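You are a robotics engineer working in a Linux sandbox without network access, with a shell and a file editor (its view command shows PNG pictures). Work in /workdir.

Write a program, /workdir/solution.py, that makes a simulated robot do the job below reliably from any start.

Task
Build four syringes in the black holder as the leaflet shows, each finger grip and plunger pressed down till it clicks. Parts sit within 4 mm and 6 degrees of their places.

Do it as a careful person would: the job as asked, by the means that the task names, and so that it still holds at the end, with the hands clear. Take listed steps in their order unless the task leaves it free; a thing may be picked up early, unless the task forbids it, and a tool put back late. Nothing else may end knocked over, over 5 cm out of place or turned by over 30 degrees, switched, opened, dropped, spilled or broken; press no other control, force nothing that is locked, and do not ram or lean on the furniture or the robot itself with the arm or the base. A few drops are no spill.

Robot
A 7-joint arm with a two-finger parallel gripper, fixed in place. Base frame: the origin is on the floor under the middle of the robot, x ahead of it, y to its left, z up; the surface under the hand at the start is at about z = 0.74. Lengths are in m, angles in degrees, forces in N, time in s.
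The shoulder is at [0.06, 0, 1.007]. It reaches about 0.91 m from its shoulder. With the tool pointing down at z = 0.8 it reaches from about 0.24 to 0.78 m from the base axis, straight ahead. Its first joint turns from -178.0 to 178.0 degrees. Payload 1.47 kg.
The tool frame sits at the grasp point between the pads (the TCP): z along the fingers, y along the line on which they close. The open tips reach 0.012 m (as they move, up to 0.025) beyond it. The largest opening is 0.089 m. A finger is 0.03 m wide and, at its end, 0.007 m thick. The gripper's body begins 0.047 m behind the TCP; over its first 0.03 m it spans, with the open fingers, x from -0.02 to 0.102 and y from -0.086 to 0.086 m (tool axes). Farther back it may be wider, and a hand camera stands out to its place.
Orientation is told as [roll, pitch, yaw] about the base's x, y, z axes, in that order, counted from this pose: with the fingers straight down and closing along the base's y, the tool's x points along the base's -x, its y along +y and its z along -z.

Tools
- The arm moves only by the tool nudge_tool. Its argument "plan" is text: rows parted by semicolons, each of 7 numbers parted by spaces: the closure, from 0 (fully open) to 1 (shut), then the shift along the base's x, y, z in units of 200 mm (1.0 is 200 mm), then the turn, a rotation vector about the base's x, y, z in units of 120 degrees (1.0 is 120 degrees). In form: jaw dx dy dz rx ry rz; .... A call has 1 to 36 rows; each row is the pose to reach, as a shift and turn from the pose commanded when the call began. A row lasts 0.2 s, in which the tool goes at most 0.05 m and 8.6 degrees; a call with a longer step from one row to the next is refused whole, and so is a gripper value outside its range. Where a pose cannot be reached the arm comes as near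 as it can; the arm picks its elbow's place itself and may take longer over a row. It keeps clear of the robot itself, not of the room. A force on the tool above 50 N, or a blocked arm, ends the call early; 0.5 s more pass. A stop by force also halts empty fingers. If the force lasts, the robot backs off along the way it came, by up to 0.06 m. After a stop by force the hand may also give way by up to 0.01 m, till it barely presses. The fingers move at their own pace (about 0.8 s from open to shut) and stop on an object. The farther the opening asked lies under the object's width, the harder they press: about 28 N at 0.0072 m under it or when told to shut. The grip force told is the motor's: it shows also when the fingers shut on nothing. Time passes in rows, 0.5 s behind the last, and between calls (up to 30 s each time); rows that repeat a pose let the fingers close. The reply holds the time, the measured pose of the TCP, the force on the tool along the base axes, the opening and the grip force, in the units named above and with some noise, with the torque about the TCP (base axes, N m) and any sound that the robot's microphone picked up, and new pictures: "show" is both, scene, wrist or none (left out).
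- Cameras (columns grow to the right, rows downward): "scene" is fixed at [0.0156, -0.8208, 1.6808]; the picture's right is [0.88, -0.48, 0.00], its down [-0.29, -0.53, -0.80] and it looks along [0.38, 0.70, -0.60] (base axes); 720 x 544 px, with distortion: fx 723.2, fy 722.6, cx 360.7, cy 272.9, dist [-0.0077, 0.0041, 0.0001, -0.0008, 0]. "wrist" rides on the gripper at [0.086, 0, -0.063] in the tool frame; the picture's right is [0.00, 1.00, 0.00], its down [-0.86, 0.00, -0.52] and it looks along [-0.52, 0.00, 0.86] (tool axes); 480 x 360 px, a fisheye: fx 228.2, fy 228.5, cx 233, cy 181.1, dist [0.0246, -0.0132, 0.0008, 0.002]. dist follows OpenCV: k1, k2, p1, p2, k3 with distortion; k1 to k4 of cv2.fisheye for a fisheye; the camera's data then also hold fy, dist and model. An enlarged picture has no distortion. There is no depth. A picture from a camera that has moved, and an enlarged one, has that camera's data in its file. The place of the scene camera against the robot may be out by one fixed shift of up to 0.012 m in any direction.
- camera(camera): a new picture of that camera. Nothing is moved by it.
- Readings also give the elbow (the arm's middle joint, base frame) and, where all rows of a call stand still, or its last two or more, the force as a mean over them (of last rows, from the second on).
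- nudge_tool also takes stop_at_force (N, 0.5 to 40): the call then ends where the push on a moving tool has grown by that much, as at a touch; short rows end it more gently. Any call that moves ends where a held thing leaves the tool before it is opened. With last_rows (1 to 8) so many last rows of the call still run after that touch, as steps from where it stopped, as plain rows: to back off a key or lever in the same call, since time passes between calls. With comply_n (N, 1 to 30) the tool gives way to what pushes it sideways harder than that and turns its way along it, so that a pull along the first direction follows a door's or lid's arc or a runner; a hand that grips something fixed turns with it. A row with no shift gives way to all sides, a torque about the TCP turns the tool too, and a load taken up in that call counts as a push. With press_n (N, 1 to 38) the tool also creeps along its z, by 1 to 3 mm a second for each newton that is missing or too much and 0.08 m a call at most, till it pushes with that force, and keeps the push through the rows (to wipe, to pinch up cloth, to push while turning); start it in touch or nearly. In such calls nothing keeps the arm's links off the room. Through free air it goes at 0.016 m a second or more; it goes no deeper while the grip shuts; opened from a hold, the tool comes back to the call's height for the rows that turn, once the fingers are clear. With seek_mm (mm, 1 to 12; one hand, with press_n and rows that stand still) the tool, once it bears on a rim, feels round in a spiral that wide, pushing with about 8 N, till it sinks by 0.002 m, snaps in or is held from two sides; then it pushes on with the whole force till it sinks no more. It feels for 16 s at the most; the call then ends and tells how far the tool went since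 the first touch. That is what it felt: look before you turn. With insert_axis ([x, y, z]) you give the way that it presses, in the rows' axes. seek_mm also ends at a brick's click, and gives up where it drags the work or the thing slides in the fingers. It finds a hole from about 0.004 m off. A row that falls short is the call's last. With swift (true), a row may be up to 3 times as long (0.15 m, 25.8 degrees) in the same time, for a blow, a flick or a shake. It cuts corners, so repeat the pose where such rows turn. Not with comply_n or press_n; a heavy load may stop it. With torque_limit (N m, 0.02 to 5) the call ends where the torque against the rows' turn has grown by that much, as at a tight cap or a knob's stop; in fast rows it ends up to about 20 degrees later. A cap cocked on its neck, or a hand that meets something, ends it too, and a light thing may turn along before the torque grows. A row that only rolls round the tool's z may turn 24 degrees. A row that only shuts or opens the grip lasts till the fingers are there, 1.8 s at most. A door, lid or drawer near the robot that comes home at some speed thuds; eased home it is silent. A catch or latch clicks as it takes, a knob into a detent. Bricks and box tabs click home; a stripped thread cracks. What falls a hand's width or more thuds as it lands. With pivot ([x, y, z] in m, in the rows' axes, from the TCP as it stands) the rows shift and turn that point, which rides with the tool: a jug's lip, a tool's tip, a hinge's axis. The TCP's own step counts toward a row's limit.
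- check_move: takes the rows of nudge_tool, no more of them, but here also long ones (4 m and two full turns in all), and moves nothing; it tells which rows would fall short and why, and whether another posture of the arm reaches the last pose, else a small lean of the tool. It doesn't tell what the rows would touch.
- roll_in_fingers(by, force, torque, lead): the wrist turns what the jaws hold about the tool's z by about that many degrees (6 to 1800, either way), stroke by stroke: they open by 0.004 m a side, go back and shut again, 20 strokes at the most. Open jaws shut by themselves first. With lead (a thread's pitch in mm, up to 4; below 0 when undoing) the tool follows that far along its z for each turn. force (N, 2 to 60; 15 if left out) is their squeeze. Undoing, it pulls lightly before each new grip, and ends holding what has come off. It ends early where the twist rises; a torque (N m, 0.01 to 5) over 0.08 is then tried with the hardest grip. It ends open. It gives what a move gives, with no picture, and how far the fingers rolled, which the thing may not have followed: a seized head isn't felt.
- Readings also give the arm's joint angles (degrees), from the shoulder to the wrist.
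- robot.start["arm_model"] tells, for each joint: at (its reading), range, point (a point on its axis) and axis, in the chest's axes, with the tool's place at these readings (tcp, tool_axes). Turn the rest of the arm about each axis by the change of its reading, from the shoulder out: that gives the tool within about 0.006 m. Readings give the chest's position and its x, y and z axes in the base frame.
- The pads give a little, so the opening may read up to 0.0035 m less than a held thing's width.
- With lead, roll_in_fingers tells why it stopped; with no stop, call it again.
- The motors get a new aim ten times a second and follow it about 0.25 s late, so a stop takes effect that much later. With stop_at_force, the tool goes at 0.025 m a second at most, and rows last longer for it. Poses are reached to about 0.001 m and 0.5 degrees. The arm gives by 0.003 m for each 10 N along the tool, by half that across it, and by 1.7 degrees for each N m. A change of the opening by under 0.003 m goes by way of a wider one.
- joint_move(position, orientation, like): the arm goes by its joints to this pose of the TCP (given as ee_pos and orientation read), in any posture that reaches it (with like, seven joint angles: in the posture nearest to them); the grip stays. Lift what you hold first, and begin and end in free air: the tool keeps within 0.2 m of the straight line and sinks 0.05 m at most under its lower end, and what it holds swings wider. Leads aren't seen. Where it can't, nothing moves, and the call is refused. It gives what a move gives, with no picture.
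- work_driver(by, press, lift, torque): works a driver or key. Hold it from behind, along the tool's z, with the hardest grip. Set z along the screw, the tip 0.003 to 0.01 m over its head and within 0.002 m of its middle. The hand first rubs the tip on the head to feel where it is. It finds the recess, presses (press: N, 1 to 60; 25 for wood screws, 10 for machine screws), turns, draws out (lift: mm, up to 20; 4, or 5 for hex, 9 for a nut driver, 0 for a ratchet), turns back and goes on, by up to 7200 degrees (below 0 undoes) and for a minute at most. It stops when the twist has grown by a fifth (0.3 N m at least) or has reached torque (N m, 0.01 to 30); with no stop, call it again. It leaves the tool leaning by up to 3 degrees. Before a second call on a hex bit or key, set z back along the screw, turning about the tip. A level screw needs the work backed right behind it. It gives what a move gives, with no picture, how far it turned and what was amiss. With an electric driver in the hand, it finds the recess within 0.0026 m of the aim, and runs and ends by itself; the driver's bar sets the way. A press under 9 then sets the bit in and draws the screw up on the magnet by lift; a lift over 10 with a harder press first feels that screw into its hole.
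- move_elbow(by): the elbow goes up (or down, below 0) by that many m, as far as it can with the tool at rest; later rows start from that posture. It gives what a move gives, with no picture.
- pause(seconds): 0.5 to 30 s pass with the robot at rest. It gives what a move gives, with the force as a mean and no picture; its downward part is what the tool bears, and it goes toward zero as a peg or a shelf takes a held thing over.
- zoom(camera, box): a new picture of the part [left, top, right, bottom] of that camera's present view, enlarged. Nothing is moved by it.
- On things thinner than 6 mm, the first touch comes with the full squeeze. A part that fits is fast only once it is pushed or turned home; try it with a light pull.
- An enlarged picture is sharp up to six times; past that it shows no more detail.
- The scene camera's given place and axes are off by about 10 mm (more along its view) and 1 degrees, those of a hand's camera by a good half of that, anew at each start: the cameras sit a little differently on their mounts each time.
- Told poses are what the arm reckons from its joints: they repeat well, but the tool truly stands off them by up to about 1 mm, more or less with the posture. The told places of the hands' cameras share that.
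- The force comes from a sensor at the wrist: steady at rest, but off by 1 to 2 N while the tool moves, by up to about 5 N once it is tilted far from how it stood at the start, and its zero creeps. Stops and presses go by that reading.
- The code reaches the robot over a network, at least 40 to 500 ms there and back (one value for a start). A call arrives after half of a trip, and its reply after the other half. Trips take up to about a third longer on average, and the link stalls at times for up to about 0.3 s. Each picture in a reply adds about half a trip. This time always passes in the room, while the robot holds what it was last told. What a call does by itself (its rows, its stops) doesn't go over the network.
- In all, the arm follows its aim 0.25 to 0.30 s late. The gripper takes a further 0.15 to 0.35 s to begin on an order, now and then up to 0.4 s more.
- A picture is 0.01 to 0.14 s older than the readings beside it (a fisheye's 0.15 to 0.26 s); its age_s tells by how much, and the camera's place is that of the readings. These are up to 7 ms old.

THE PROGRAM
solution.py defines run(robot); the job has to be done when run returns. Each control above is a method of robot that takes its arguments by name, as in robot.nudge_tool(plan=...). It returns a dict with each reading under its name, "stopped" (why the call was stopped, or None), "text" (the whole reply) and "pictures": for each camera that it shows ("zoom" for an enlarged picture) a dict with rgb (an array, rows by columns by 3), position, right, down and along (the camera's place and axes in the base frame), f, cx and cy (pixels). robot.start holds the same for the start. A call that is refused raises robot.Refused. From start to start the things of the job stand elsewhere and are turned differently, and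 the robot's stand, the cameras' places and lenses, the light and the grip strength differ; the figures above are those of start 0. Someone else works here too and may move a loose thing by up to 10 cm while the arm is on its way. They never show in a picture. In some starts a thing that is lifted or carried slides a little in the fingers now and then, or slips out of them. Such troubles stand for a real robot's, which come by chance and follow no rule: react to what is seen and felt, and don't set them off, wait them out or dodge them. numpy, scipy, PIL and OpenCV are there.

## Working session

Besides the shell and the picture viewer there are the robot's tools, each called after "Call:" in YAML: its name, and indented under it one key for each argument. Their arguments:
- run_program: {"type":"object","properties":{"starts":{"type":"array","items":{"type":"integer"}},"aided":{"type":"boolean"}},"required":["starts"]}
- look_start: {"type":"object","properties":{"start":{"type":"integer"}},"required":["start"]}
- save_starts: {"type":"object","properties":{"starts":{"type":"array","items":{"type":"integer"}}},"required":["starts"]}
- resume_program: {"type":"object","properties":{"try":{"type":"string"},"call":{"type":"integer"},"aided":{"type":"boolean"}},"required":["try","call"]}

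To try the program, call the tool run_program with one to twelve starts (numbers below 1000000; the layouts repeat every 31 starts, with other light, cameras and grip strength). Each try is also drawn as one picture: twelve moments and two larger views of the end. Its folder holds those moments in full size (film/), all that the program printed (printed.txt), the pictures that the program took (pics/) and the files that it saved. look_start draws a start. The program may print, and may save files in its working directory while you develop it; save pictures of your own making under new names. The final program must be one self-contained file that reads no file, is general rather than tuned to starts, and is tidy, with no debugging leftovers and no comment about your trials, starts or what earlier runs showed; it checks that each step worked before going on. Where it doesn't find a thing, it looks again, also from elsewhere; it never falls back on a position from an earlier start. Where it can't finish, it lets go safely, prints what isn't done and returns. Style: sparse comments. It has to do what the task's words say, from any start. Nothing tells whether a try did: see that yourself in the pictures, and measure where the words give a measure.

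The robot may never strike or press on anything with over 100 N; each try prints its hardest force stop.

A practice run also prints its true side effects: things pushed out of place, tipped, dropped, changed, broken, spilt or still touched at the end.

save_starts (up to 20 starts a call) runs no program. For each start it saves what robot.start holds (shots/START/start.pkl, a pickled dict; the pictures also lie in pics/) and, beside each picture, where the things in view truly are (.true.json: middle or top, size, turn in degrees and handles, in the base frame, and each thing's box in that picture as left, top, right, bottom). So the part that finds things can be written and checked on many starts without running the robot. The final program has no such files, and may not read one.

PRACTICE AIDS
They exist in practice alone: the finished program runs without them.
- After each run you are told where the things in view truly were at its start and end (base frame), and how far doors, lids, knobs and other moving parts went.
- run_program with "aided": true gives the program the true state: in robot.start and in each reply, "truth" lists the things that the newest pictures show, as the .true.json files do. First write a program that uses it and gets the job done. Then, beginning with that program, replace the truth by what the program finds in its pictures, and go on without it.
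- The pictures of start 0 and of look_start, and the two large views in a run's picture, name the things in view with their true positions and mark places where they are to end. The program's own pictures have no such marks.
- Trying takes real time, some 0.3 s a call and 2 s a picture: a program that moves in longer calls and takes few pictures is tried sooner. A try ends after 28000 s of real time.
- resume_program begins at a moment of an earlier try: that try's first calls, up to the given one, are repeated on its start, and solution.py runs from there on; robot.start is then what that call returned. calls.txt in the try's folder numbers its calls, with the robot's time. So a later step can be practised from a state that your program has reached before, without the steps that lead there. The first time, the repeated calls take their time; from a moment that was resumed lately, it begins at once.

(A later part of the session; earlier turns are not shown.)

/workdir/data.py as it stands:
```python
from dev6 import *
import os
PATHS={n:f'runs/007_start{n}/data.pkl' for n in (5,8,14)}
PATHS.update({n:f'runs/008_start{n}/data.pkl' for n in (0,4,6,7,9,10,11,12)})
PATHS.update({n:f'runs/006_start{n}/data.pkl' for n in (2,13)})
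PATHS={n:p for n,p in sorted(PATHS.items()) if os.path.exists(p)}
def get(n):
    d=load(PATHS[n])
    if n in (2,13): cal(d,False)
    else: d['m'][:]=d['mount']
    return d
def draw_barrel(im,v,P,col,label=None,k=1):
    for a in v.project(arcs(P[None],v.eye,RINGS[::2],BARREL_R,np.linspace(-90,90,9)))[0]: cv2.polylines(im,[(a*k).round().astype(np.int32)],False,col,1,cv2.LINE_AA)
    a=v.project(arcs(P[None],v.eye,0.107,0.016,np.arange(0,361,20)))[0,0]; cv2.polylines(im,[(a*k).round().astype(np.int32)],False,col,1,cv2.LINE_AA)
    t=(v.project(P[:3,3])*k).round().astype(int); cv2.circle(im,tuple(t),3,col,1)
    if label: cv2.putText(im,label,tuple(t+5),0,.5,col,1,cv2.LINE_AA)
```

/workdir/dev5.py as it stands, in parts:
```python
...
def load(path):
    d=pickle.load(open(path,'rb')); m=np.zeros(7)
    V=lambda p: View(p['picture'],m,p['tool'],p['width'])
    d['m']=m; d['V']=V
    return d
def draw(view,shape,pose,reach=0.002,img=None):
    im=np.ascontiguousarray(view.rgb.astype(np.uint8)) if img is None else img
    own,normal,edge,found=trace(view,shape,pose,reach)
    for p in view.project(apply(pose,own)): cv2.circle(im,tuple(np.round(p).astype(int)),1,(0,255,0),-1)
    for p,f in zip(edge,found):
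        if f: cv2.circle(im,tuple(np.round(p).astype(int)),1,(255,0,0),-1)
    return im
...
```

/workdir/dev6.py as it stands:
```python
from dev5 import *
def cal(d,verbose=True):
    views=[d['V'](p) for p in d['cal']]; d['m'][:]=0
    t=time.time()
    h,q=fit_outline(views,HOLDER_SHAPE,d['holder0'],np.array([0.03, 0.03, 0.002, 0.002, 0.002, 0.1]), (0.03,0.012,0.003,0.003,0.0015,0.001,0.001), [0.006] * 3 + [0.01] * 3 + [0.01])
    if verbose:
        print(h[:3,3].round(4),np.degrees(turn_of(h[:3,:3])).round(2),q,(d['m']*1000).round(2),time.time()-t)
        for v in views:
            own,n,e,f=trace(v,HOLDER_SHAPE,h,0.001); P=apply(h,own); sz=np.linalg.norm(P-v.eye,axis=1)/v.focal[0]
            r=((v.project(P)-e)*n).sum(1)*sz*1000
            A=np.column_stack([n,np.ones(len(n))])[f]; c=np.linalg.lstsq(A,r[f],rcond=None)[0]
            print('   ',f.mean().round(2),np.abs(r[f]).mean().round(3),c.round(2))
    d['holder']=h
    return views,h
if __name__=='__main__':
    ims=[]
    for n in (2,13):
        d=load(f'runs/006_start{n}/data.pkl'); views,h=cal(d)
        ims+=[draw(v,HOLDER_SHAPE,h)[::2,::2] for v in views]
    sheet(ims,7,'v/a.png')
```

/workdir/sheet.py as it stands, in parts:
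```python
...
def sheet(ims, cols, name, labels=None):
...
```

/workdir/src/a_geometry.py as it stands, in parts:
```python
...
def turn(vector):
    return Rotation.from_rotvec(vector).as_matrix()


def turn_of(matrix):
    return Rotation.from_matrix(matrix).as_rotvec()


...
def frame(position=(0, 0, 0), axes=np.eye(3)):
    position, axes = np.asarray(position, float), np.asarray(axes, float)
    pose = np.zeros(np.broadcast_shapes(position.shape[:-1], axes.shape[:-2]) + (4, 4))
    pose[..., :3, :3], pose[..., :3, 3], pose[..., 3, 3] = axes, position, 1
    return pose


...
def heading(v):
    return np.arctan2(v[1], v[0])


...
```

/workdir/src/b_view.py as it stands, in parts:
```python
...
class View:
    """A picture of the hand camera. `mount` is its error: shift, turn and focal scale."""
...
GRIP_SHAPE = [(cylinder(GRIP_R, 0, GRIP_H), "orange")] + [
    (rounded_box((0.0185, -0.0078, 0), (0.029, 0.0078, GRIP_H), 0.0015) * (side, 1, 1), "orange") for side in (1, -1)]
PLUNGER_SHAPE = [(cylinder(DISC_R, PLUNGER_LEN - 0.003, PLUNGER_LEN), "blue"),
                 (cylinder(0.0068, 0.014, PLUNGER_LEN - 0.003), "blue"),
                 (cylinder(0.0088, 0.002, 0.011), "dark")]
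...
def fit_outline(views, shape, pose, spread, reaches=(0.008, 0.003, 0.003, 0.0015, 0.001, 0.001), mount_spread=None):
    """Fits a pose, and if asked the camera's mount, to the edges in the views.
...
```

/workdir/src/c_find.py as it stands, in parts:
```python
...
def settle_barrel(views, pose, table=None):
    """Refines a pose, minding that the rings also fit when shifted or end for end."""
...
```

```bash
cd /workdir && cat > dev15.py <<'E'
from data import *
L=pickle.load(open('runs/005_start0/log.pkl','rb'))
m=get(0)['m']
V=[]
for i,l in enumerate(L):
    if l['kind']=='wristzoom': V.append((i,View(l,m,frame(l['ee'],l['R']),l['width'])))
if __name__=='__main__':
    for i,v in V: print(i,v.tool[:3,3].round(4),v.width,round(v.focal[0]))
    sheet([cv2.resize(v.rgb,(300,300),interpolation=cv2.INTER_AREA) for i,v in V],6,'v/a.png',[i for i,v in V])
E
python3 dev15.py; ls runs/005_start0; cat runs/005_start0/printed.txt | cut -c1-260 | head -120
```

```text
1 [0.5165 0.3516 0.8601] 0.0501 732
4 [0.5165 0.3517 0.8604] 0.0296 732
7 [0.5156 0.3524 0.97  ] 0.0296 732
10 [ 0.5384 -0.1008  0.9298] 0.0296 640
13 [ 0.5393 -0.1011  0.8682] 0.0296 722
16 [ 0.5383 -0.1013  0.9299] 0.0497 738
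19 [0.3212 0.111  0.9493] 0.0387 831
22 [ 0.5387 -0.101   0.8955] 0.0387 846
25 [ 0.5385 -0.1011  0.8761] 0.0387 825
28 [ 0.5406 -0.1013  0.873 ] 0.0393 820
31 [ 0.5355 -0.1005  0.9195] 0.056 1064
34 [ 0.6137 -0.1974  0.8737] 0.0452 727
37 [ 0.6142 -0.1983  1.0006] 0.0248 738
40 [ 0.5384 -0.1003  0.999 ] 0.0248 738
43 [ 0.5383 -0.1014  0.8994] 0.0248 713
46 [ 0.5438 -0.1021  0.8879] 0.0244 843
49 [ 0.5381 -0.1009  0.9227] 0.0452 740
calls.txt
film
film.png
log.pkl
pics
printed.txt
solution.py
go [0.43 0.32 1.05] t 1.0 [0.4296, 0.3196, 1.0499] [0.0, -0.1, 0.1] F [0.0, -0.2, -0.1] T [0.02, 0.0, 0.0] w 0.0888 0.1 q [38.6, 1.7, 2.4, 101.3, -0.2, 76.9, -139.1] stop: None {"joints allow a turn about the tool's z of": [310.0, -30.0]}
ik [ 37.7  19.9   0.   85.8   0.   74.3 127.7]
jm t 7.0 [0.5161, 0.3524, 1.0] [0.1, -0.1, 90.2] F [-0.2, -0.2, -0.1] T [0.02, -0.03, 0.01] w 0.0888 0.0 q [38.9, 20.1, -1.7, 85.5, 0.8, 74.4, 127.0] stop: None {}
rel [0. 0. 0.] 8.0 [0.5161, 0.3523, 1.0] [0.1, -0.1, 90.2] F [-0.2, -0.1, -0.2] w 0.0888 0.1  {'mean force': [-0.12, -0.14, -0.29]}
rel [0.2 0.  0. ] 9.0 [0.5161, 0.3523, 1.0] [0.1, -0.1, 90.2] F [-0.2, -0.2, -0.2] w 0.0888 0.0  {}
rel [0.2 0.  0. ] 10.0 [0.5161, 0.3523, 1.0] [0.1, -0.1, 90.2] F [-0.3, 0.0, -0.1] w 0.0888 0.0  {}
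rel [1. 0. 0.] 11.0 [0.5169, 0.3518, 0.9997] [0.1, -0.1, 90.2] F [-0.1, 0.0, -0.3] w 0.0888 0.1  {}
rel [0. 1. 0.] 12.1 [0.5174, 0.3525, 0.9999] [0.1, -0.1, 90.2] F [-0.1, -0.1, -0.3] w 0.0888 0.1  {}
rel [-1.4 -1.   0. ] 13.1 [0.516, 0.3519, 0.9997] [0.2, -0.1, 90.2] F [-0.1, 0.2, -0.3] w 0.0888 0.0  {}
go [0.516 0.352 0.9  ] t 14.5 [0.5158, 0.352, 0.9001] [-0.4, 0.1, 89.7] F [0.2, -0.3, -0.2] T [0.04, 0.02, 0.01] w 0.0501 0.0 q [39.2, 23.5, -1.7, 97.2, 0.5, 59.1, 127.7] stop: None {"joints allow a turn about the tool's z of": [50.0, -330.0]}
go [0.516 0.352 0.86 ] t 15.9 [0.5165, 0.3516, 0.8601] [0.2, -0.1, 90.2] F [-0.2, 0.0, -0.3] T [0.0, -0.04, 0.01] w 0.0501 0.0 q [38.8, 26.6, -1.4, 99.5, 1.0, 54.1, 126.7] stop: None {"joints allow a turn about the tool's z of": [50.0, -330.0]}
   truth {'name': 'glass barrel', 'centre': [0.515, 0.351, 0.793], 'size': [0.032, 0.032, 0.107], 'yaw': 159.0, 'tilt': 0, 'foot_top_z': [0.74, 0.847]}
rel [0. 0. 0.] 18.2 [0.5165, 0.3517, 0.8604] [0.2, -0.1, 90.2] F [-0.4, 0.1, 0.0] w 0.0296 28.6  {'mean force': [-0.3, 0.03, -0.11]}
   truth {'name': 'glass barrel', 'centre': [0.516, 0.351, 0.794], 'size': [0.032, 0.032, 0.107], 'yaw': 158.0, 'tilt': 1, 'foot_top_z': [0.74, 0.847]}
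go [0.516 0.352 0.97 ] t 19.9 [0.5156, 0.3524, 0.97] [0.1, -0.1, 90.2] F [0.0, -0.2, -0.3] T [0.02, -0.01, -0.01] w 0.0296 27.7 q [39.0, 20.5, -1.6, 89.8, 0.8, 69.7, 127.0] stop: None {"joints allow a turn about the tool's z of": [50.0, -330.0]}
   truth {'name': 'glass barrel', 'centre': [0.515, 0.352, 0.903], 'size': [0.032, 0.032, 0.107], 'yaw': 158.0, 'tilt': 1, 'foot_top_z': [0.849, 0.957]}
go [ 0.5387 -0.101   0.97  ] t 23.4 [0.5388, -0.1014, 0.9698] [0.1, 0.0, 89.8] F [-0.1, 0.0, -0.2] T [0.0, -0.02, 0.01] w 0.0296 27.6 q [9.8, 4.1, -22.4, 111.9, 1.7, 64.4, 77.0] stop: None {"joints allow a turn about the tool's z of": [100.0, -250.0]}
go [ 0.5387 -0.101   0.93  ] t 24.4 [0.5384, -0.1008, 0.9298] [-0.1, 0.1, 90.3] F [-0.1, 0.2, -0.1] T [-0.02, -0.02, 0.01] w 0.0296 28.0 q [9.5, 6.1, -22.1, 116.5, 2.6, 57.7, 75.9] stop: None {"joints allow a turn about the tool's z of": [100.0, -250.0]}
   truth {'name': 'glass barrel', 'centre': [0.537, -0.101, 0.863], 'size': [0.032, 0.032, 0.107], 'yaw': 159.0, 'tilt': 0, 'foot_top_z': [0.809, 0.917]}
rel [  0.   0. -80.] 28.1 [0.5393, -0.1011, 0.8682] [-0.1, 0.2, 90.3] F [0.0, -0.2, 0.4] w 0.0296 28.1 stopped in row 14: the force on the tool changed by as much as was asked; the commanded pose now lies on the row's line, as far along as the tool got {'stopp
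clock: 28.1
ee_pos: [0.5393, -0.1011, 0.8682]
orientation: [-0.1, 0.2, 90.3]
wrist_force: [0.0, -0.2, 0.4]
torque: [0.02, -0.02, 0.01]
width: 0.0296
grasp_force: 28.1
joint angles: [8.7, 11.5, -21.3, 121.0, 5.4, 48.3, 73.9]
elbow: [0.1679, -0.003, 1.284]
joints allow a turn about the tool's z of: [100.0, -250.0]
chest position: [0.0002, 0.0, 1.007]
chest axes: [[1.0, 0.0, 0.0], [0.0, 1.0, 0.0], [0.0, 0.0, 1.0]]
stopped in row 14: the force on the tool changed by as much as was asked; the commanded pose now lies on the row's line, as far along as the tool got
   truth {'name': 'glass barrel', 'centre': [0.538, -0.102, 0.802], 'size': [0.032, 0.032, 0.107], 'yaw': 158.0, 'tilt': 1, 'foot_top_z': [0.748, 0.855]}
rel [0. 0. 0.] 30.4 [0.5384, -0.1006, 0.8685] [-0.1, 0.2, 90.3] F [0.1, -0.1, -0.4] w 0.0497 0.1  {'mean force': [0.07, -0.2, -0.31]}
go [ 0.5387 -0.101   0.93  ] t 31.6 [0.5383, -0.1013, 0.9299] [-0.1, 0.2, 90.3] F [0.0, 0.3, -0.3] T [-0.04, 0.0, 0.0] w 0.0497 0.0 q [9.2, 6.1, -21.8, 116.5, 2.5, 57.7, 75.9] stop: None {"joints allow a turn about the tool's z of": [100.0, -250.0]}
   truth {'name': 'glass barrel', 'centre': [0.538, -0.102, 0.802], 'size': [0.032, 0.032, 0.107], 'yaw': 158.0, 'tilt': 0, 'foot_top_z': [0.748, 0.855]}
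go [ 0.5387 -0.101   1.    ] t 33.0 [0.539, -0.1007, 0.9998] [-0.1, 0.2, 90.3] F [-0.3, -0.5, -0.4] T [0.08, -0.06, 0.0] w 0.0497 0.0 q [9.3, 2.7, -21.5, 108.6, 0.9, 68.7, 77.1] stop: None {"joints allow a turn about the tool's z of": [90.0, -250.0]}
ik [ 22.9 -38.9   0.  145.1   0.   73.8 -78.3]
jm t 36.9 [0.3213, 0.1106, 1.0] [0.1, 0.2, -78.8] F [0.2, -0.4, -0.2] T [0.08, 0.02, 0.01] w 0.0497 0.1 q [23.6, -39.0, -0.7, 145.2, -0.2, 73.6, -78.1] stop: None {}
go [0.3211 0.1104 0.8   ] t 38.9 [0.3203, 0.1098, 0.8002] [-0.1, -0.1, -78.7] F [-0.4, 0.1, -0.3] T [0.0, -0.06, 0.0] w 0.0556 0.0 q [24.0, -16.7, -1.2, 166.1, -0.8, 30.7, -77.9] stop: None {"joints allow a turn about the tool's z of": [290.0, -140.0]}
go [0.3211 0.1104 0.766 ] t 40.5 [0.3214, 0.1104, 0.7662] [-0.1, 0.0, -78.7] F [-0.3, 0.0, -0.3] T [0.01, -0.05, 0.0] w 0.0556 0.1 q [24.1, -7.8, -1.4, 166.6, -0.5, 21.3, -78.1] stop: None {"joints allow a turn about the tool's z of": [280.0, -100.0]}
rel [0. 0. 0.] 42.3 [0.3213, 0.1103, 0.7662] [-0.1, 0.0, -78.7] F [-0.3, -0.2, -0.2] w 0.0387 27.9  {'mean force': [-0.3, -0.09, -0.25]}
go [0.3211 0.1104 0.95  ] t 44.1 [0.3212, 0.111, 0.9493] [-0.1, -0.1, -78.8] F [-0.2, 0.0, -0.3] T [0.01, -0.02, 0.0] w 0.0387 27.7 q [24.3, -37.1, -1.0, 152.3, -0.8, 64.8, -77.5] stop: None {"joints allow a turn about the tool's z of": [260.0, -170.0]}
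   truth {'name': 'finger grip', 'centre': [0.321, 0.11, 0.928], 'size': [0.058, 0.039, 0.01], 'yaw': -79.0, 'tilt': 0, 'foot_top_z': [0.923, 0.933]}
go [ 0.5387 -0.101   0.95  ] t 46.8 [0.5394, -0.1014, 0.9498] [0.2, -0.3, -90.3] F [-0.2, -0.1, -0.5] T [0.0, -0.04, 0.01] w 0.0387 27.3 q [10.9, 5.0, -23.4, 114.4, 2.1, 60.8, -103.1] stop: None {"joints allow a turn about the tool's z of": [280.0, -70.0]}
go [ 0.5387 -0.101   0.895 ] t 48.0 [0.5387, -0.101, 0.8955] [-0.1, 0.0, -89.8] F [0.1, -0.4, -0.2] T [0.05, 0.0, 0.01] w 0.0387 28.0 q [10.0, 9.0, -22.8, 119.1, 4.4, 52.8, -105.4] stop: None {"joints allow a turn about the tool's z of": [320.0, -70.0]}
   truth {'name': 'glass barrel', 'centre': [0.538, -0.102, 0.802], 'size': [0.032, 0.032, 0.107], 'yaw': 158.0, 'tilt': 0, 'foot_top_z': [0.748, 0.855]}
   truth {'name': 'finger grip', 'centre': [0.537, -0.102, 0.874], 'size': [0.058, 0.039, 0.01], 'yaw': -90.0, 'tilt': 0, 'foot_top_z': [0.869, 0.88]}
rel [  0.   0. -30.] 51.2 [0.5385, -0.1011, 0.8761] [-0.1, 0.0, -89.7] F [-0.2, -0.3, 0.3] w 0.0387 28.0 stopped in row 12: the force on the tool changed by as much as was asked; the commanded pose now lies on the row's line, as far along as the tool got {'hea
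   truth {'name': 'glass barrel', 'centre': [0.538, -0.102, 0.801], 'size': [0.032, 0.032, 0.107], 'yaw': 158.0, 'tilt': 0, 'foot_top_z': [0.748, 0.855]}
   truth {'name': 'finger grip', 'centre': [0.538, -0.102, 0.855], 'size': [0.058, 0.039, 0.01], 'yaw': -90.0, 'tilt': 0, 'foot_top_z': [0.85, 0.86]}
rel [ 0.  0. -1.] 52.7 [0.5386, -0.1012, 0.8761] [-0.1, 0.0, -89.8] F [-0.3, -0.2, -0.1] w 0.0387 27.9  {'mean force': [-0.34, -0.22, -0.08]}
rel [ 0.  0. -1.] 54.0 [0.5387, -0.1012, 0.8761] [-0.1, 0.0, -89.8] F [-0.3, 0.0, 2.4] w 0.0387 27.7  {'mean force': [-0.37, -0.03, 2.14]}
rel [ 0.  0. -1.] 55.2 [0.5383, -0.101, 0.876] [0.0, 0.0, -89.8] F [0.0, -0.2, 3.5] w 0.0387 28.1  {'mean force': [-0.16, -0.21, 3.63]}
rel [ 0.  0. -1.] 56.4 [0.5389, -0.1011, 0.876] [-0.1, 0.0, -89.8] F [-1.0, 0.0, 5.6] w 0.0387 27.4  {'mean force': [-0.97, 0.07, 5.53]}
rel [ 0.  0. -1.] 57.6 [0.5389, -0.101, 0.876] [0.0, 0.0, -89.8] F [-1.1, -0.1, 7.2] w 0.0387 28.0  {'mean force': [-1.15, -0.03, 7.19]}
rel [ 0.  0. -1.] 58.8 [0.5393, -0.101, 0.876] [0.0, 0.0, -89.8] F [-1.6, -0.1, 8.9] w 0.0387 27.0  {'mean force': [-1.51, -0.09, 9.0]}
rel [ 0.  0. -1.] 60.0 [0.5395, -0.1012, 0.8759] [0.0, 0.0, -89.8] F [-2.1, -0.4, 10.8] w 0.0387 27.6  {'mean force': [-2.12, -0.32, 10.82]}
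rel [ 0.  0. -1.] 61.2 [0.5398, -0.1014, 0.8758] [0.0, 0.0, -89.8] F [-2.9, -0.2, 12.6] w 0.0387 27.1  {'mean force': [-2.96, -0.2, 12.65]}
rel [ 0.  0. -1.] 62.4 [0.5398, -0.1013, 0.8757] [0.2, 0.0, -89.8] F [-2.5, -0.3, 13.8] w 0.0387 27.7  {'mean force': [-2.54, -0.37, 13.89]}
rel [ 0.  0. -1.] 63.7 [0.5399, -0.1013, 0.8756] [0.2, 0.1, -89.9] F [-3.3, -0.4, 15.4] w 0.0387 28.2  {'mean force': [-3.32, -0.36, 15.44]}
rel [ 0.  0. -1.] 64.9 [0.5403, -0.1013, 0.8753] [0.2, 0.2, -89.9] F [-3.5, -0.5, 16.7] w 0.0387 27.9  {'mean force': [-3.79, -0.38, 16.83]}
rel [ 0.  0. -1.] 66.1 [0.5403, -0.1016, 0.8743] [0.2, 0.2, -89.8] F [-2.9, 0.3, 16.9] w 0.0393 28.0  {'mean force': [-3.2, 0.4, 17.01]}
rel [ 0.  0. -1.] 67.3 [0.5406, -0.1013, 0.8731] [0.2, 0.2, -89.9] F [-3.6, -0.3, 16.6] w 0.0393 27.7  {'mean force': [-3.56, -0.18, 16.73]}
rel [ 0.  0. -1.] 68.6 [0.5406, -0.1013, 0.873] [0.3, 0.2, -89.8] F [-1.5, -0.2, 15.7] w 0.0393 28.1  {'mean force': [-3.17, -0.28, 16.28]}
   truth {'name': 'glass barrel', 'centre': [0.539, -0.102, 0.801], 'size': [0.032, 0.032, 0.107], 'yaw': 158.0, 'tilt': 2, 'foot_top_z': [0.747, 0.855]}
   truth {'name': 'finger grip', 'centre': [0.54, -0.102, 0.855], 'size': [0.058, 0.039, 0.01], 'yaw': -90.0, 'tilt': 2, 'foot_top_z': [0.849, 0.86]}
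rel [0. 0. 0.] 71.0 [0.541, -0.1014, 0.873] [0.3, 0.2, -89.8] F [0.0, -0.2, -0.4] w 0.056 0.0  {'mean force': [-0.24, -0.19, 0.01]}
go [ 0.5387 -0.101   0.93  ] t 72.3 [0.5355, -0.1005, 0.9195] [-0.1, 0.4, -89.8] F [-0.1, -0.4, -0.4] T [0.07, -0.02, 0.0] w 0.056 0.1 q [9.5, 6.6, -22.2, 117.7, 3.4, 56.5, -104.7] stop: None {"joints allow a turn about the tool's z of": [280.0, -70.0]}
   truth {'name': 'glass barrel', 'centre': [0.538, -0.102, 0.802], 'size': [0.032, 0.032, 0.107], 'yaw': 158.0, 'tilt': 1, 'foot_top_z': [0.748, 0.855]}
   truth {'name': 'finger grip', 'centre': [0.539, -0.102, 0.855], 'size': [0.058, 0.039, 0.01], 'yaw': -90.0, 'tilt': 1, 'foot_top_z': [0.85, 0.861]}
go [ 0.5387 -0.101   1.    ] t 73.9 [0.539, -0.1006, 1.0004] [-0.1, 0.4, -89.8] F [0.0, -0.2, -0.1] T [0.03, 0.0, 0.0] w 0.056 0.0 q [9.3, 2.9, -21.8, 108.2, 1.5, 69.3, -103.2] stop: None {"joints allow a turn about the tool's z of": [280.0, -70.0]}
ik [-19.7  22.5  -0.   82.    0.   75.5 128.3]
jm t 79.2 [0.6137, -0.1983, 1.0] [0.0, -0.1, 32.1] F [0.0, 0.4, -0.4] T [-0.05, -0.01, 0.0] w 0.056 0.1 q [-17.4, 22.6, -3.0, 81.9, 1.3, 75.5, 127.4] stop: None {}
go [ 0.6137 -0.198   0.9   ] t 80.7 [0.6136, -0.1982, 0.9002] [0.1, -0.1, 32.1] F [-0.2, -0.1, -0.2] T [0.02, -0.04, 0.0] w 0.0452 0.1 q [-16.8, 26.0, -3.5, 93.5, 1.9, 60.6, 126.9] stop: None {"joints allow a turn about the tool's z of": [50.0, -330.0]}
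go [ 0.6137 -0.198   0.874 ] t 82.1 [0.6137, -0.1974, 0.8737] [-0.2, 0.3, 31.6] F [-0.1, -0.3, -0.4] T [0.05, -0.03, 0.0] w 0.0452 0.1 q [-18.4, 27.7, -1.3, 95.4, 0.3, 57.0, 128.6] stop: None {"joints allow a turn about the tool's z of": [50.0, -330.0]}
   truth {'name': 'plunger', 'centre': [0.613, -0.199, 0.807], 'size': [0.025, 0.025, 0.11], 'yaw': -58.0, 'tilt': 0, 'foot_top_z': [0.752, 0.862]}
   truth {'name': 'plunger', 'centre': [0.64, -0.242, 0.807], 'size': [0.025, 0.025, 0.11], 'yaw': -38.0, 'tilt': 0, 'foot_top_z': [0.752, 0.862]}
rel [0. 0. 0.] 84.4 [0.6137, -0.1974, 0.8739] [-0.2, 0.3, 31.6] F [-0.1, -0.2, -0.1] w 0.0248 28.1  {'mean force': [-0.1, -0.22, -0.12]}
go [ 0.6137 -0.198   1.    ] t 86.0 [0.6142, -0.1983, 1.0006] [-0.2, 0.3, 31.6] F [-0.2, -0.1, -0.3] T [0.02, -0.03, 0.0] w 0.0248 28.0 q [-17.6, 22.7, -2.5, 81.7, 0.6, 75.6, 128.3] stop: None {"joints allow a turn about the tool's z of": [50.0, -320.0]}
   truth {'name': 'plunger', 'centre': [0.613, -0.199, 0.934], 'size': [0.025, 0.025, 0.11], 'yaw': -58.0, 'tilt': 1, 'foot_top_z': [0.878, 0.989]}
go [ 0.5387 -0.101   1.    ] t 88.7 [0.5384, -0.1003, 0.999] [0.2, 0.1, 90.1] F [-0.1, -0.1, -0.2] T [0.02, -0.02, 0.01] w 0.0248 27.7 q [-16.3, 2.7, 4.6, 108.4, -0.4, 69.1, 78.3] stop: None {"joints allow a turn about the tool's z of": [90.0, -250.0]}
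   truth {'name': 'plunger', 'centre': [0.538, -0.101, 0.932], 'size': [0.025, 0.025, 0.11], 'yaw': 0.0, 'tilt': 1, 'foot_top_z': [0.877, 0.987]}
   truth {'name': 'finger grip', 'centre': [0.539, -0.102, 0.855], 'size': [0.058, 0.039, 0.01], 'yaw': -90.0, 'tilt': 1, 'foot_top_z': [0.85, 0.861]}
rel [   0.    0. -100.] 94.5 [0.5383, -0.1014, 0.8994] [0.2, 0.1, 90.1] F [-0.5, -0.4, -0.1] w 0.0248 28.0  {}
   truth {'name': 'glass barrel', 'centre': [0.538, -0.102, 0.802], 'size': [0.032, 0.032, 0.107], 'yaw': 158.0, 'tilt': 2, 'foot_top_z': [0.747, 0.856]}
   truth {'name': 'plunger', 'centre': [0.538, -0.102, 0.832], 'size': [0.025, 0.025, 0.11], 'yaw': 0.0, 'tilt': 0, 'foot_top_z': [0.777, 0.888]}
   truth {'name': 'finger grip', 'centre': [0.54, -0.1, 0.855], 'size': [0.058, 0.039, 0.01], 'yaw': -90.0, 'tilt': 2, 'foot_top_z': [0.849, 0.861]}
rel [ 0.  0. -3.] 96.0 [0.5381, -0.1011, 0.8971] [0.2, 0.2, 90.1] F [-0.2, -0.5, 1.8] w 0.0248 27.6  {'mean force': [-0.34, -0.38, 1.64], 'heard': 'snap'}
rel [ 0.  0. -3.] 97.2 [0.5386, -0.1012, 0.897] [0.3, 0.1, 90.1] F [-1.3, 0.0, 7.3] w 0.0248 28.2  {'mean force': [-1.33, -0.09, 7.16]}
rel [ 0.  0. -3.] 98.4 [0.5394, -0.1013, 0.8969] [0.0, 0.2, 90.1] F [-1.7, 0.3, 11.4] w 0.0248 28.0  {'mean force': [-1.71, 0.26, 11.31]}
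rel [ 0.  0. -3.] 99.7 [0.5402, -0.1013, 0.8967] [-0.1, 0.2, 90.1] F [-3.2, 0.2, 14.3] w 0.0248 27.7  {'mean force': [-3.56, 0.24, 14.56]}
rel [ 0.  0. -3.] 100.9 [0.5412, -0.1016, 0.8964] [-0.7, 0.2, 90.1] F [-3.1, 0.6, 18.4] w 0.0248 27.6  {'mean force': [-3.53, 0.65, 18.47]}
rel [ 0.  0. -3.] 102.1 [0.5427, -0.1019, 0.8959] [-1.0, 0.2, 90.1] F [-2.2, 0.3, 21.6] w 0.0248 27.7  {'mean force': [-3.11, 0.56, 21.97]}
rel [ 0.  0. -3.] 103.3 [0.5432, -0.1016, 0.8942] [-1.2, 0.3, 90.1] F [-1.3, -0.2, 22.1] w 0.0248 28.1  {'mean force': [-1.55, -0.27, 22.18]}
rel [ 0.  0. -3.] 104.5 [0.5434, -0.1019, 0.8908] [-1.2, 0.2, 90.1] F [-1.3, 0.4, 22.1] w 0.0248 28.2  {'mean force': [-1.19, 0.3, 22.09]}
rel [ 0.  0. -3.] 105.7 [0.5438, -0.1021, 0.8879] [-1.2, 0.2, 90.1] F [-1.3, 0.3, 22.4] w 0.0244 27.9  {'mean force': [-1.41, 0.27, 22.49]}
   truth {'name': 'glass barrel', 'centre': [0.539, -0.102, 0.801], 'size': [0.032, 0.032, 0.107], 'yaw': 157.0, 'tilt': 3, 'foot_top_z': [0.747, 0.856]}
   truth {'name': 'plunger', 'centre': [0.54, -0.102, 0.83], 'size': [0.025, 0.025, 0.11], 'yaw': 0.0, 'tilt': 3, 'foot_top_z': [0.774, 0.886]}
   truth {'name': 'finger grip', 'centre': [0.541, -0.103, 0.855], 'size': [0.058, 0.039, 0.01], 'yaw': -91.0, 'tilt': 3, 'foot_top_z': [0.849, 0.861]}
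rel [0. 0. 0.] 108.6 [0.5433, -0.1018, 0.8882] [-1.3, 0.3, 90.1] F [-0.1, -0.2, -0.3] w 0.0452 0.1  {'mean force': [-0.16, -0.09, 0.0]}
go [ 0.5433 -0.1018  0.9382] t 109.8 [0.5381, -0.1009, 0.9227] [0.2, 0.0, 90.1] F [-0.2, -0.3, -0.2] T [0.05, -0.04, -0.01] w 0.0452 0.0 q [-15.6, 6.3, 3.9, 116.9, -0.6, 57.0, 78.4] stop: None {"joints allow a turn about the tool's z of": [90.0, -250.0]}
   truth {'name': 'glass barrel', 'centre': [0.539, -0.102, 0.802], 'size': [0.032, 0.032, 0.107], 'yaw': 157.0, 'tilt': 2, 'foot_top_z': [0.747, 0.856]}
   truth {'name': 'plunger', 'centre': [0.54, -0.102, 0.83], 'size': [0.025, 0.025, 0.11], 'yaw': 0.0, 'tilt': 2, 'foot_top_z': [0.775, 0.886]}
   truth {'name': 'finger grip', 'centre': [0.541, -0.102, 0.855], 'size': [0.058, 0.039, 0.01], 'yaw': -91.0, 'tilt': 2, 'foot_top_z': [0.849, 0.861]}
```

View /workdir/v/a.png

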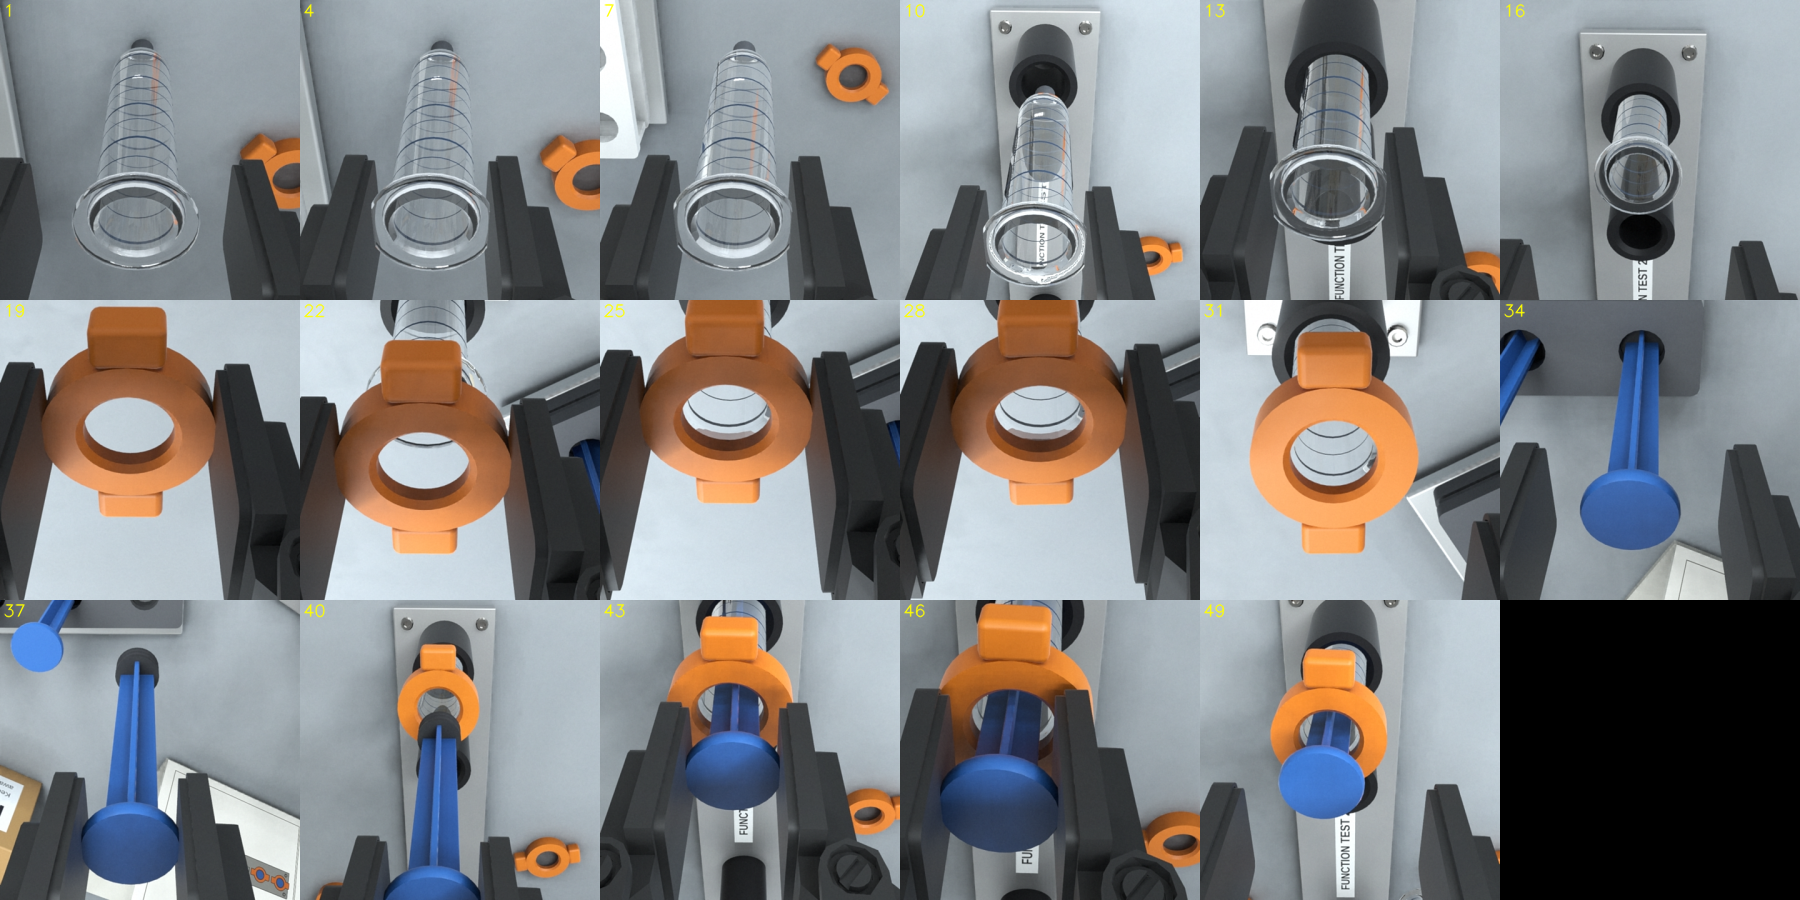

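```bash
cd /workdir && cat > dev16.py <<'E'
from dev15 import *
V=dict(V); ims=[]
def rel(v,P): 
    Q=np.linalg.inv(v.tool)@P; return Q
def show(tag,v,P,s):
    Q=rel(v,P); print(tag,'world',P[:3,3].round(4),np.degrees(turn_of(P[:3,:3])).round(1),'| tool',(Q[:3,3]*1000).round(1),'ax',np.degrees(Q[:2,2]).round(1),'s',round(s,2))
for i in (1,4,7,10,13,16):
    v=V[i]; P=frame(v.tool[:3,3]-0.120*Z) if i<16 else frame((0.538,-0.102,0.748))
    P,s=settle_barrel([v],P); show(i,v,P,s)
    im=v.rgb.copy(); draw_barrel(im,v,P,(255,0,0)); ims.append(im)
for i in (19,22,25,28,31):
    v=V[i]; P=frame(v.tool[:3,3]-0.026*Z,turn(heading(v.tool[:3,0])*Z)) if i<31 else frame((0.539,-0.102,0.85),turn(np.pi/2*Z))
    P,s=fit_outline([v],GRIP_SHAPE,P,np.array([.005,.005,.005,.1,.1,.2])); show(i,v,P,s)
    ims.append(draw(v,GRIP_SHAPE,P))
for i in (34,37,40,43,49):
    v=V[i]; P=frame(v.tool[:3,3]-0.122*Z) if i<49 else frame((0.54,-0.102,0.775))
    P,s=fit_outline([v],PLUNGER_SHAPE,P,np.array([.005,.005,.005,.1,.1,.001])); show(i,v,P,s)
    ims.append(draw(v,PLUNGER_SHAPE,P))
sheet([cv2.resize(i,(360,360),interpolation=cv2.INTER_AREA) for i in ims],5,'v/a.png')
E
python3 dev16.py
```

```text
1 world [0.5146 0.3524 0.741 ] [ 0.2 -0.3  0.6] | tool [ -0.6   1.5 119.1] ax [0.1 0.5] s 0.87
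4 world [0.5145 0.3524 0.7411] [ 0.2  0.4 -1.2] | tool [ -0.5   1.5 119.3] ax [ 0.1 -0.2] s 0.82
7 world [0.5138 0.3528 0.8504] [ 0.2  0.4 -0.5] | tool [ -0.2   1.5 119.6] ax [ 0.1 -0.3] s 0.8
10 world [ 0.5373 -0.1006  0.8104] [-0.   0.1  0.4] | tool [ -0.5   1.3 119.4] ax [ 0.1 -0.2] s 0.64
13 world [ 0.5373 -0.1011  0.7487] [-0.1  0.6 -0.2] | tool [ -0.4   2.2 119.5] ax [ 0.1 -0.7] s 0.49
16 world [ 0.5372 -0.1027  0.9009] [-179.4    0.5   -0.3] | tool [ 1.3  1.1 29. ] ax [-0.8 -0.1] s 0.48
19 world [0.3215 0.1116 0.9241] [  0.7  -0.2 101. ] | tool [ 0.6  0.5 25.2] ax [-0.7  0.1] s 0.98
22 world [ 0.5382 -0.1     0.8696] [ 0.8 -0.4 89.9] | tool [ 1.  -0.5 25.9] ax [-0.7  0.2] s 0.98
25 world [ 0.5389 -0.1003  0.8505] [ 0.7 -0.4 90. ] | tool [ 0.8  0.5 25.6] ax [-0.7  0.1] s 0.97
28 world [ 0.5411 -0.101   0.8502] [ 1.7  0.8 89.9] | tool [ 0.2  0.4 22.8] ax [-0.4  1.9] s 0.97
31 world [ 0.5403 -0.1009  0.8503] [ 1.6 -0.  90. ] | tool [-0.9  4.9 69.1] ax [-0.7  0.9] s 1.0
34 world [ 0.6096 -0.1994  0.7528] [-1.1  1.8  0. ] | tool [  3.9   0.9 121. ] ax [-1.8 -0.2] s 0.84
37 world [ 0.6142 -0.1988  0.8783] [-0.9 -0.8  0. ] | tool [ -0.4  -0.  122.3] ax [0.5 1. ] s 0.98
40 world [ 0.5388 -0.1006  0.8795] [ 0.7 -0.7  0. ] | tool [ 1.000e-01 -8.000e-01  1.195e+02] ax [0.8 0.9] s 0.9
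43 world [ 0.5387 -0.1026  0.7771] [-1.1 -0.7  0. ] | tool [  1.   -0.8 122.3] ax [-1.1  0.9] s 0.53
49 world [ 0.538  -0.0995  0.7734] [0.1 2.1 0. ] | tool [ -1.4  -0.4 149.3] ax [ 0.1 -1.9] s 0.62
```

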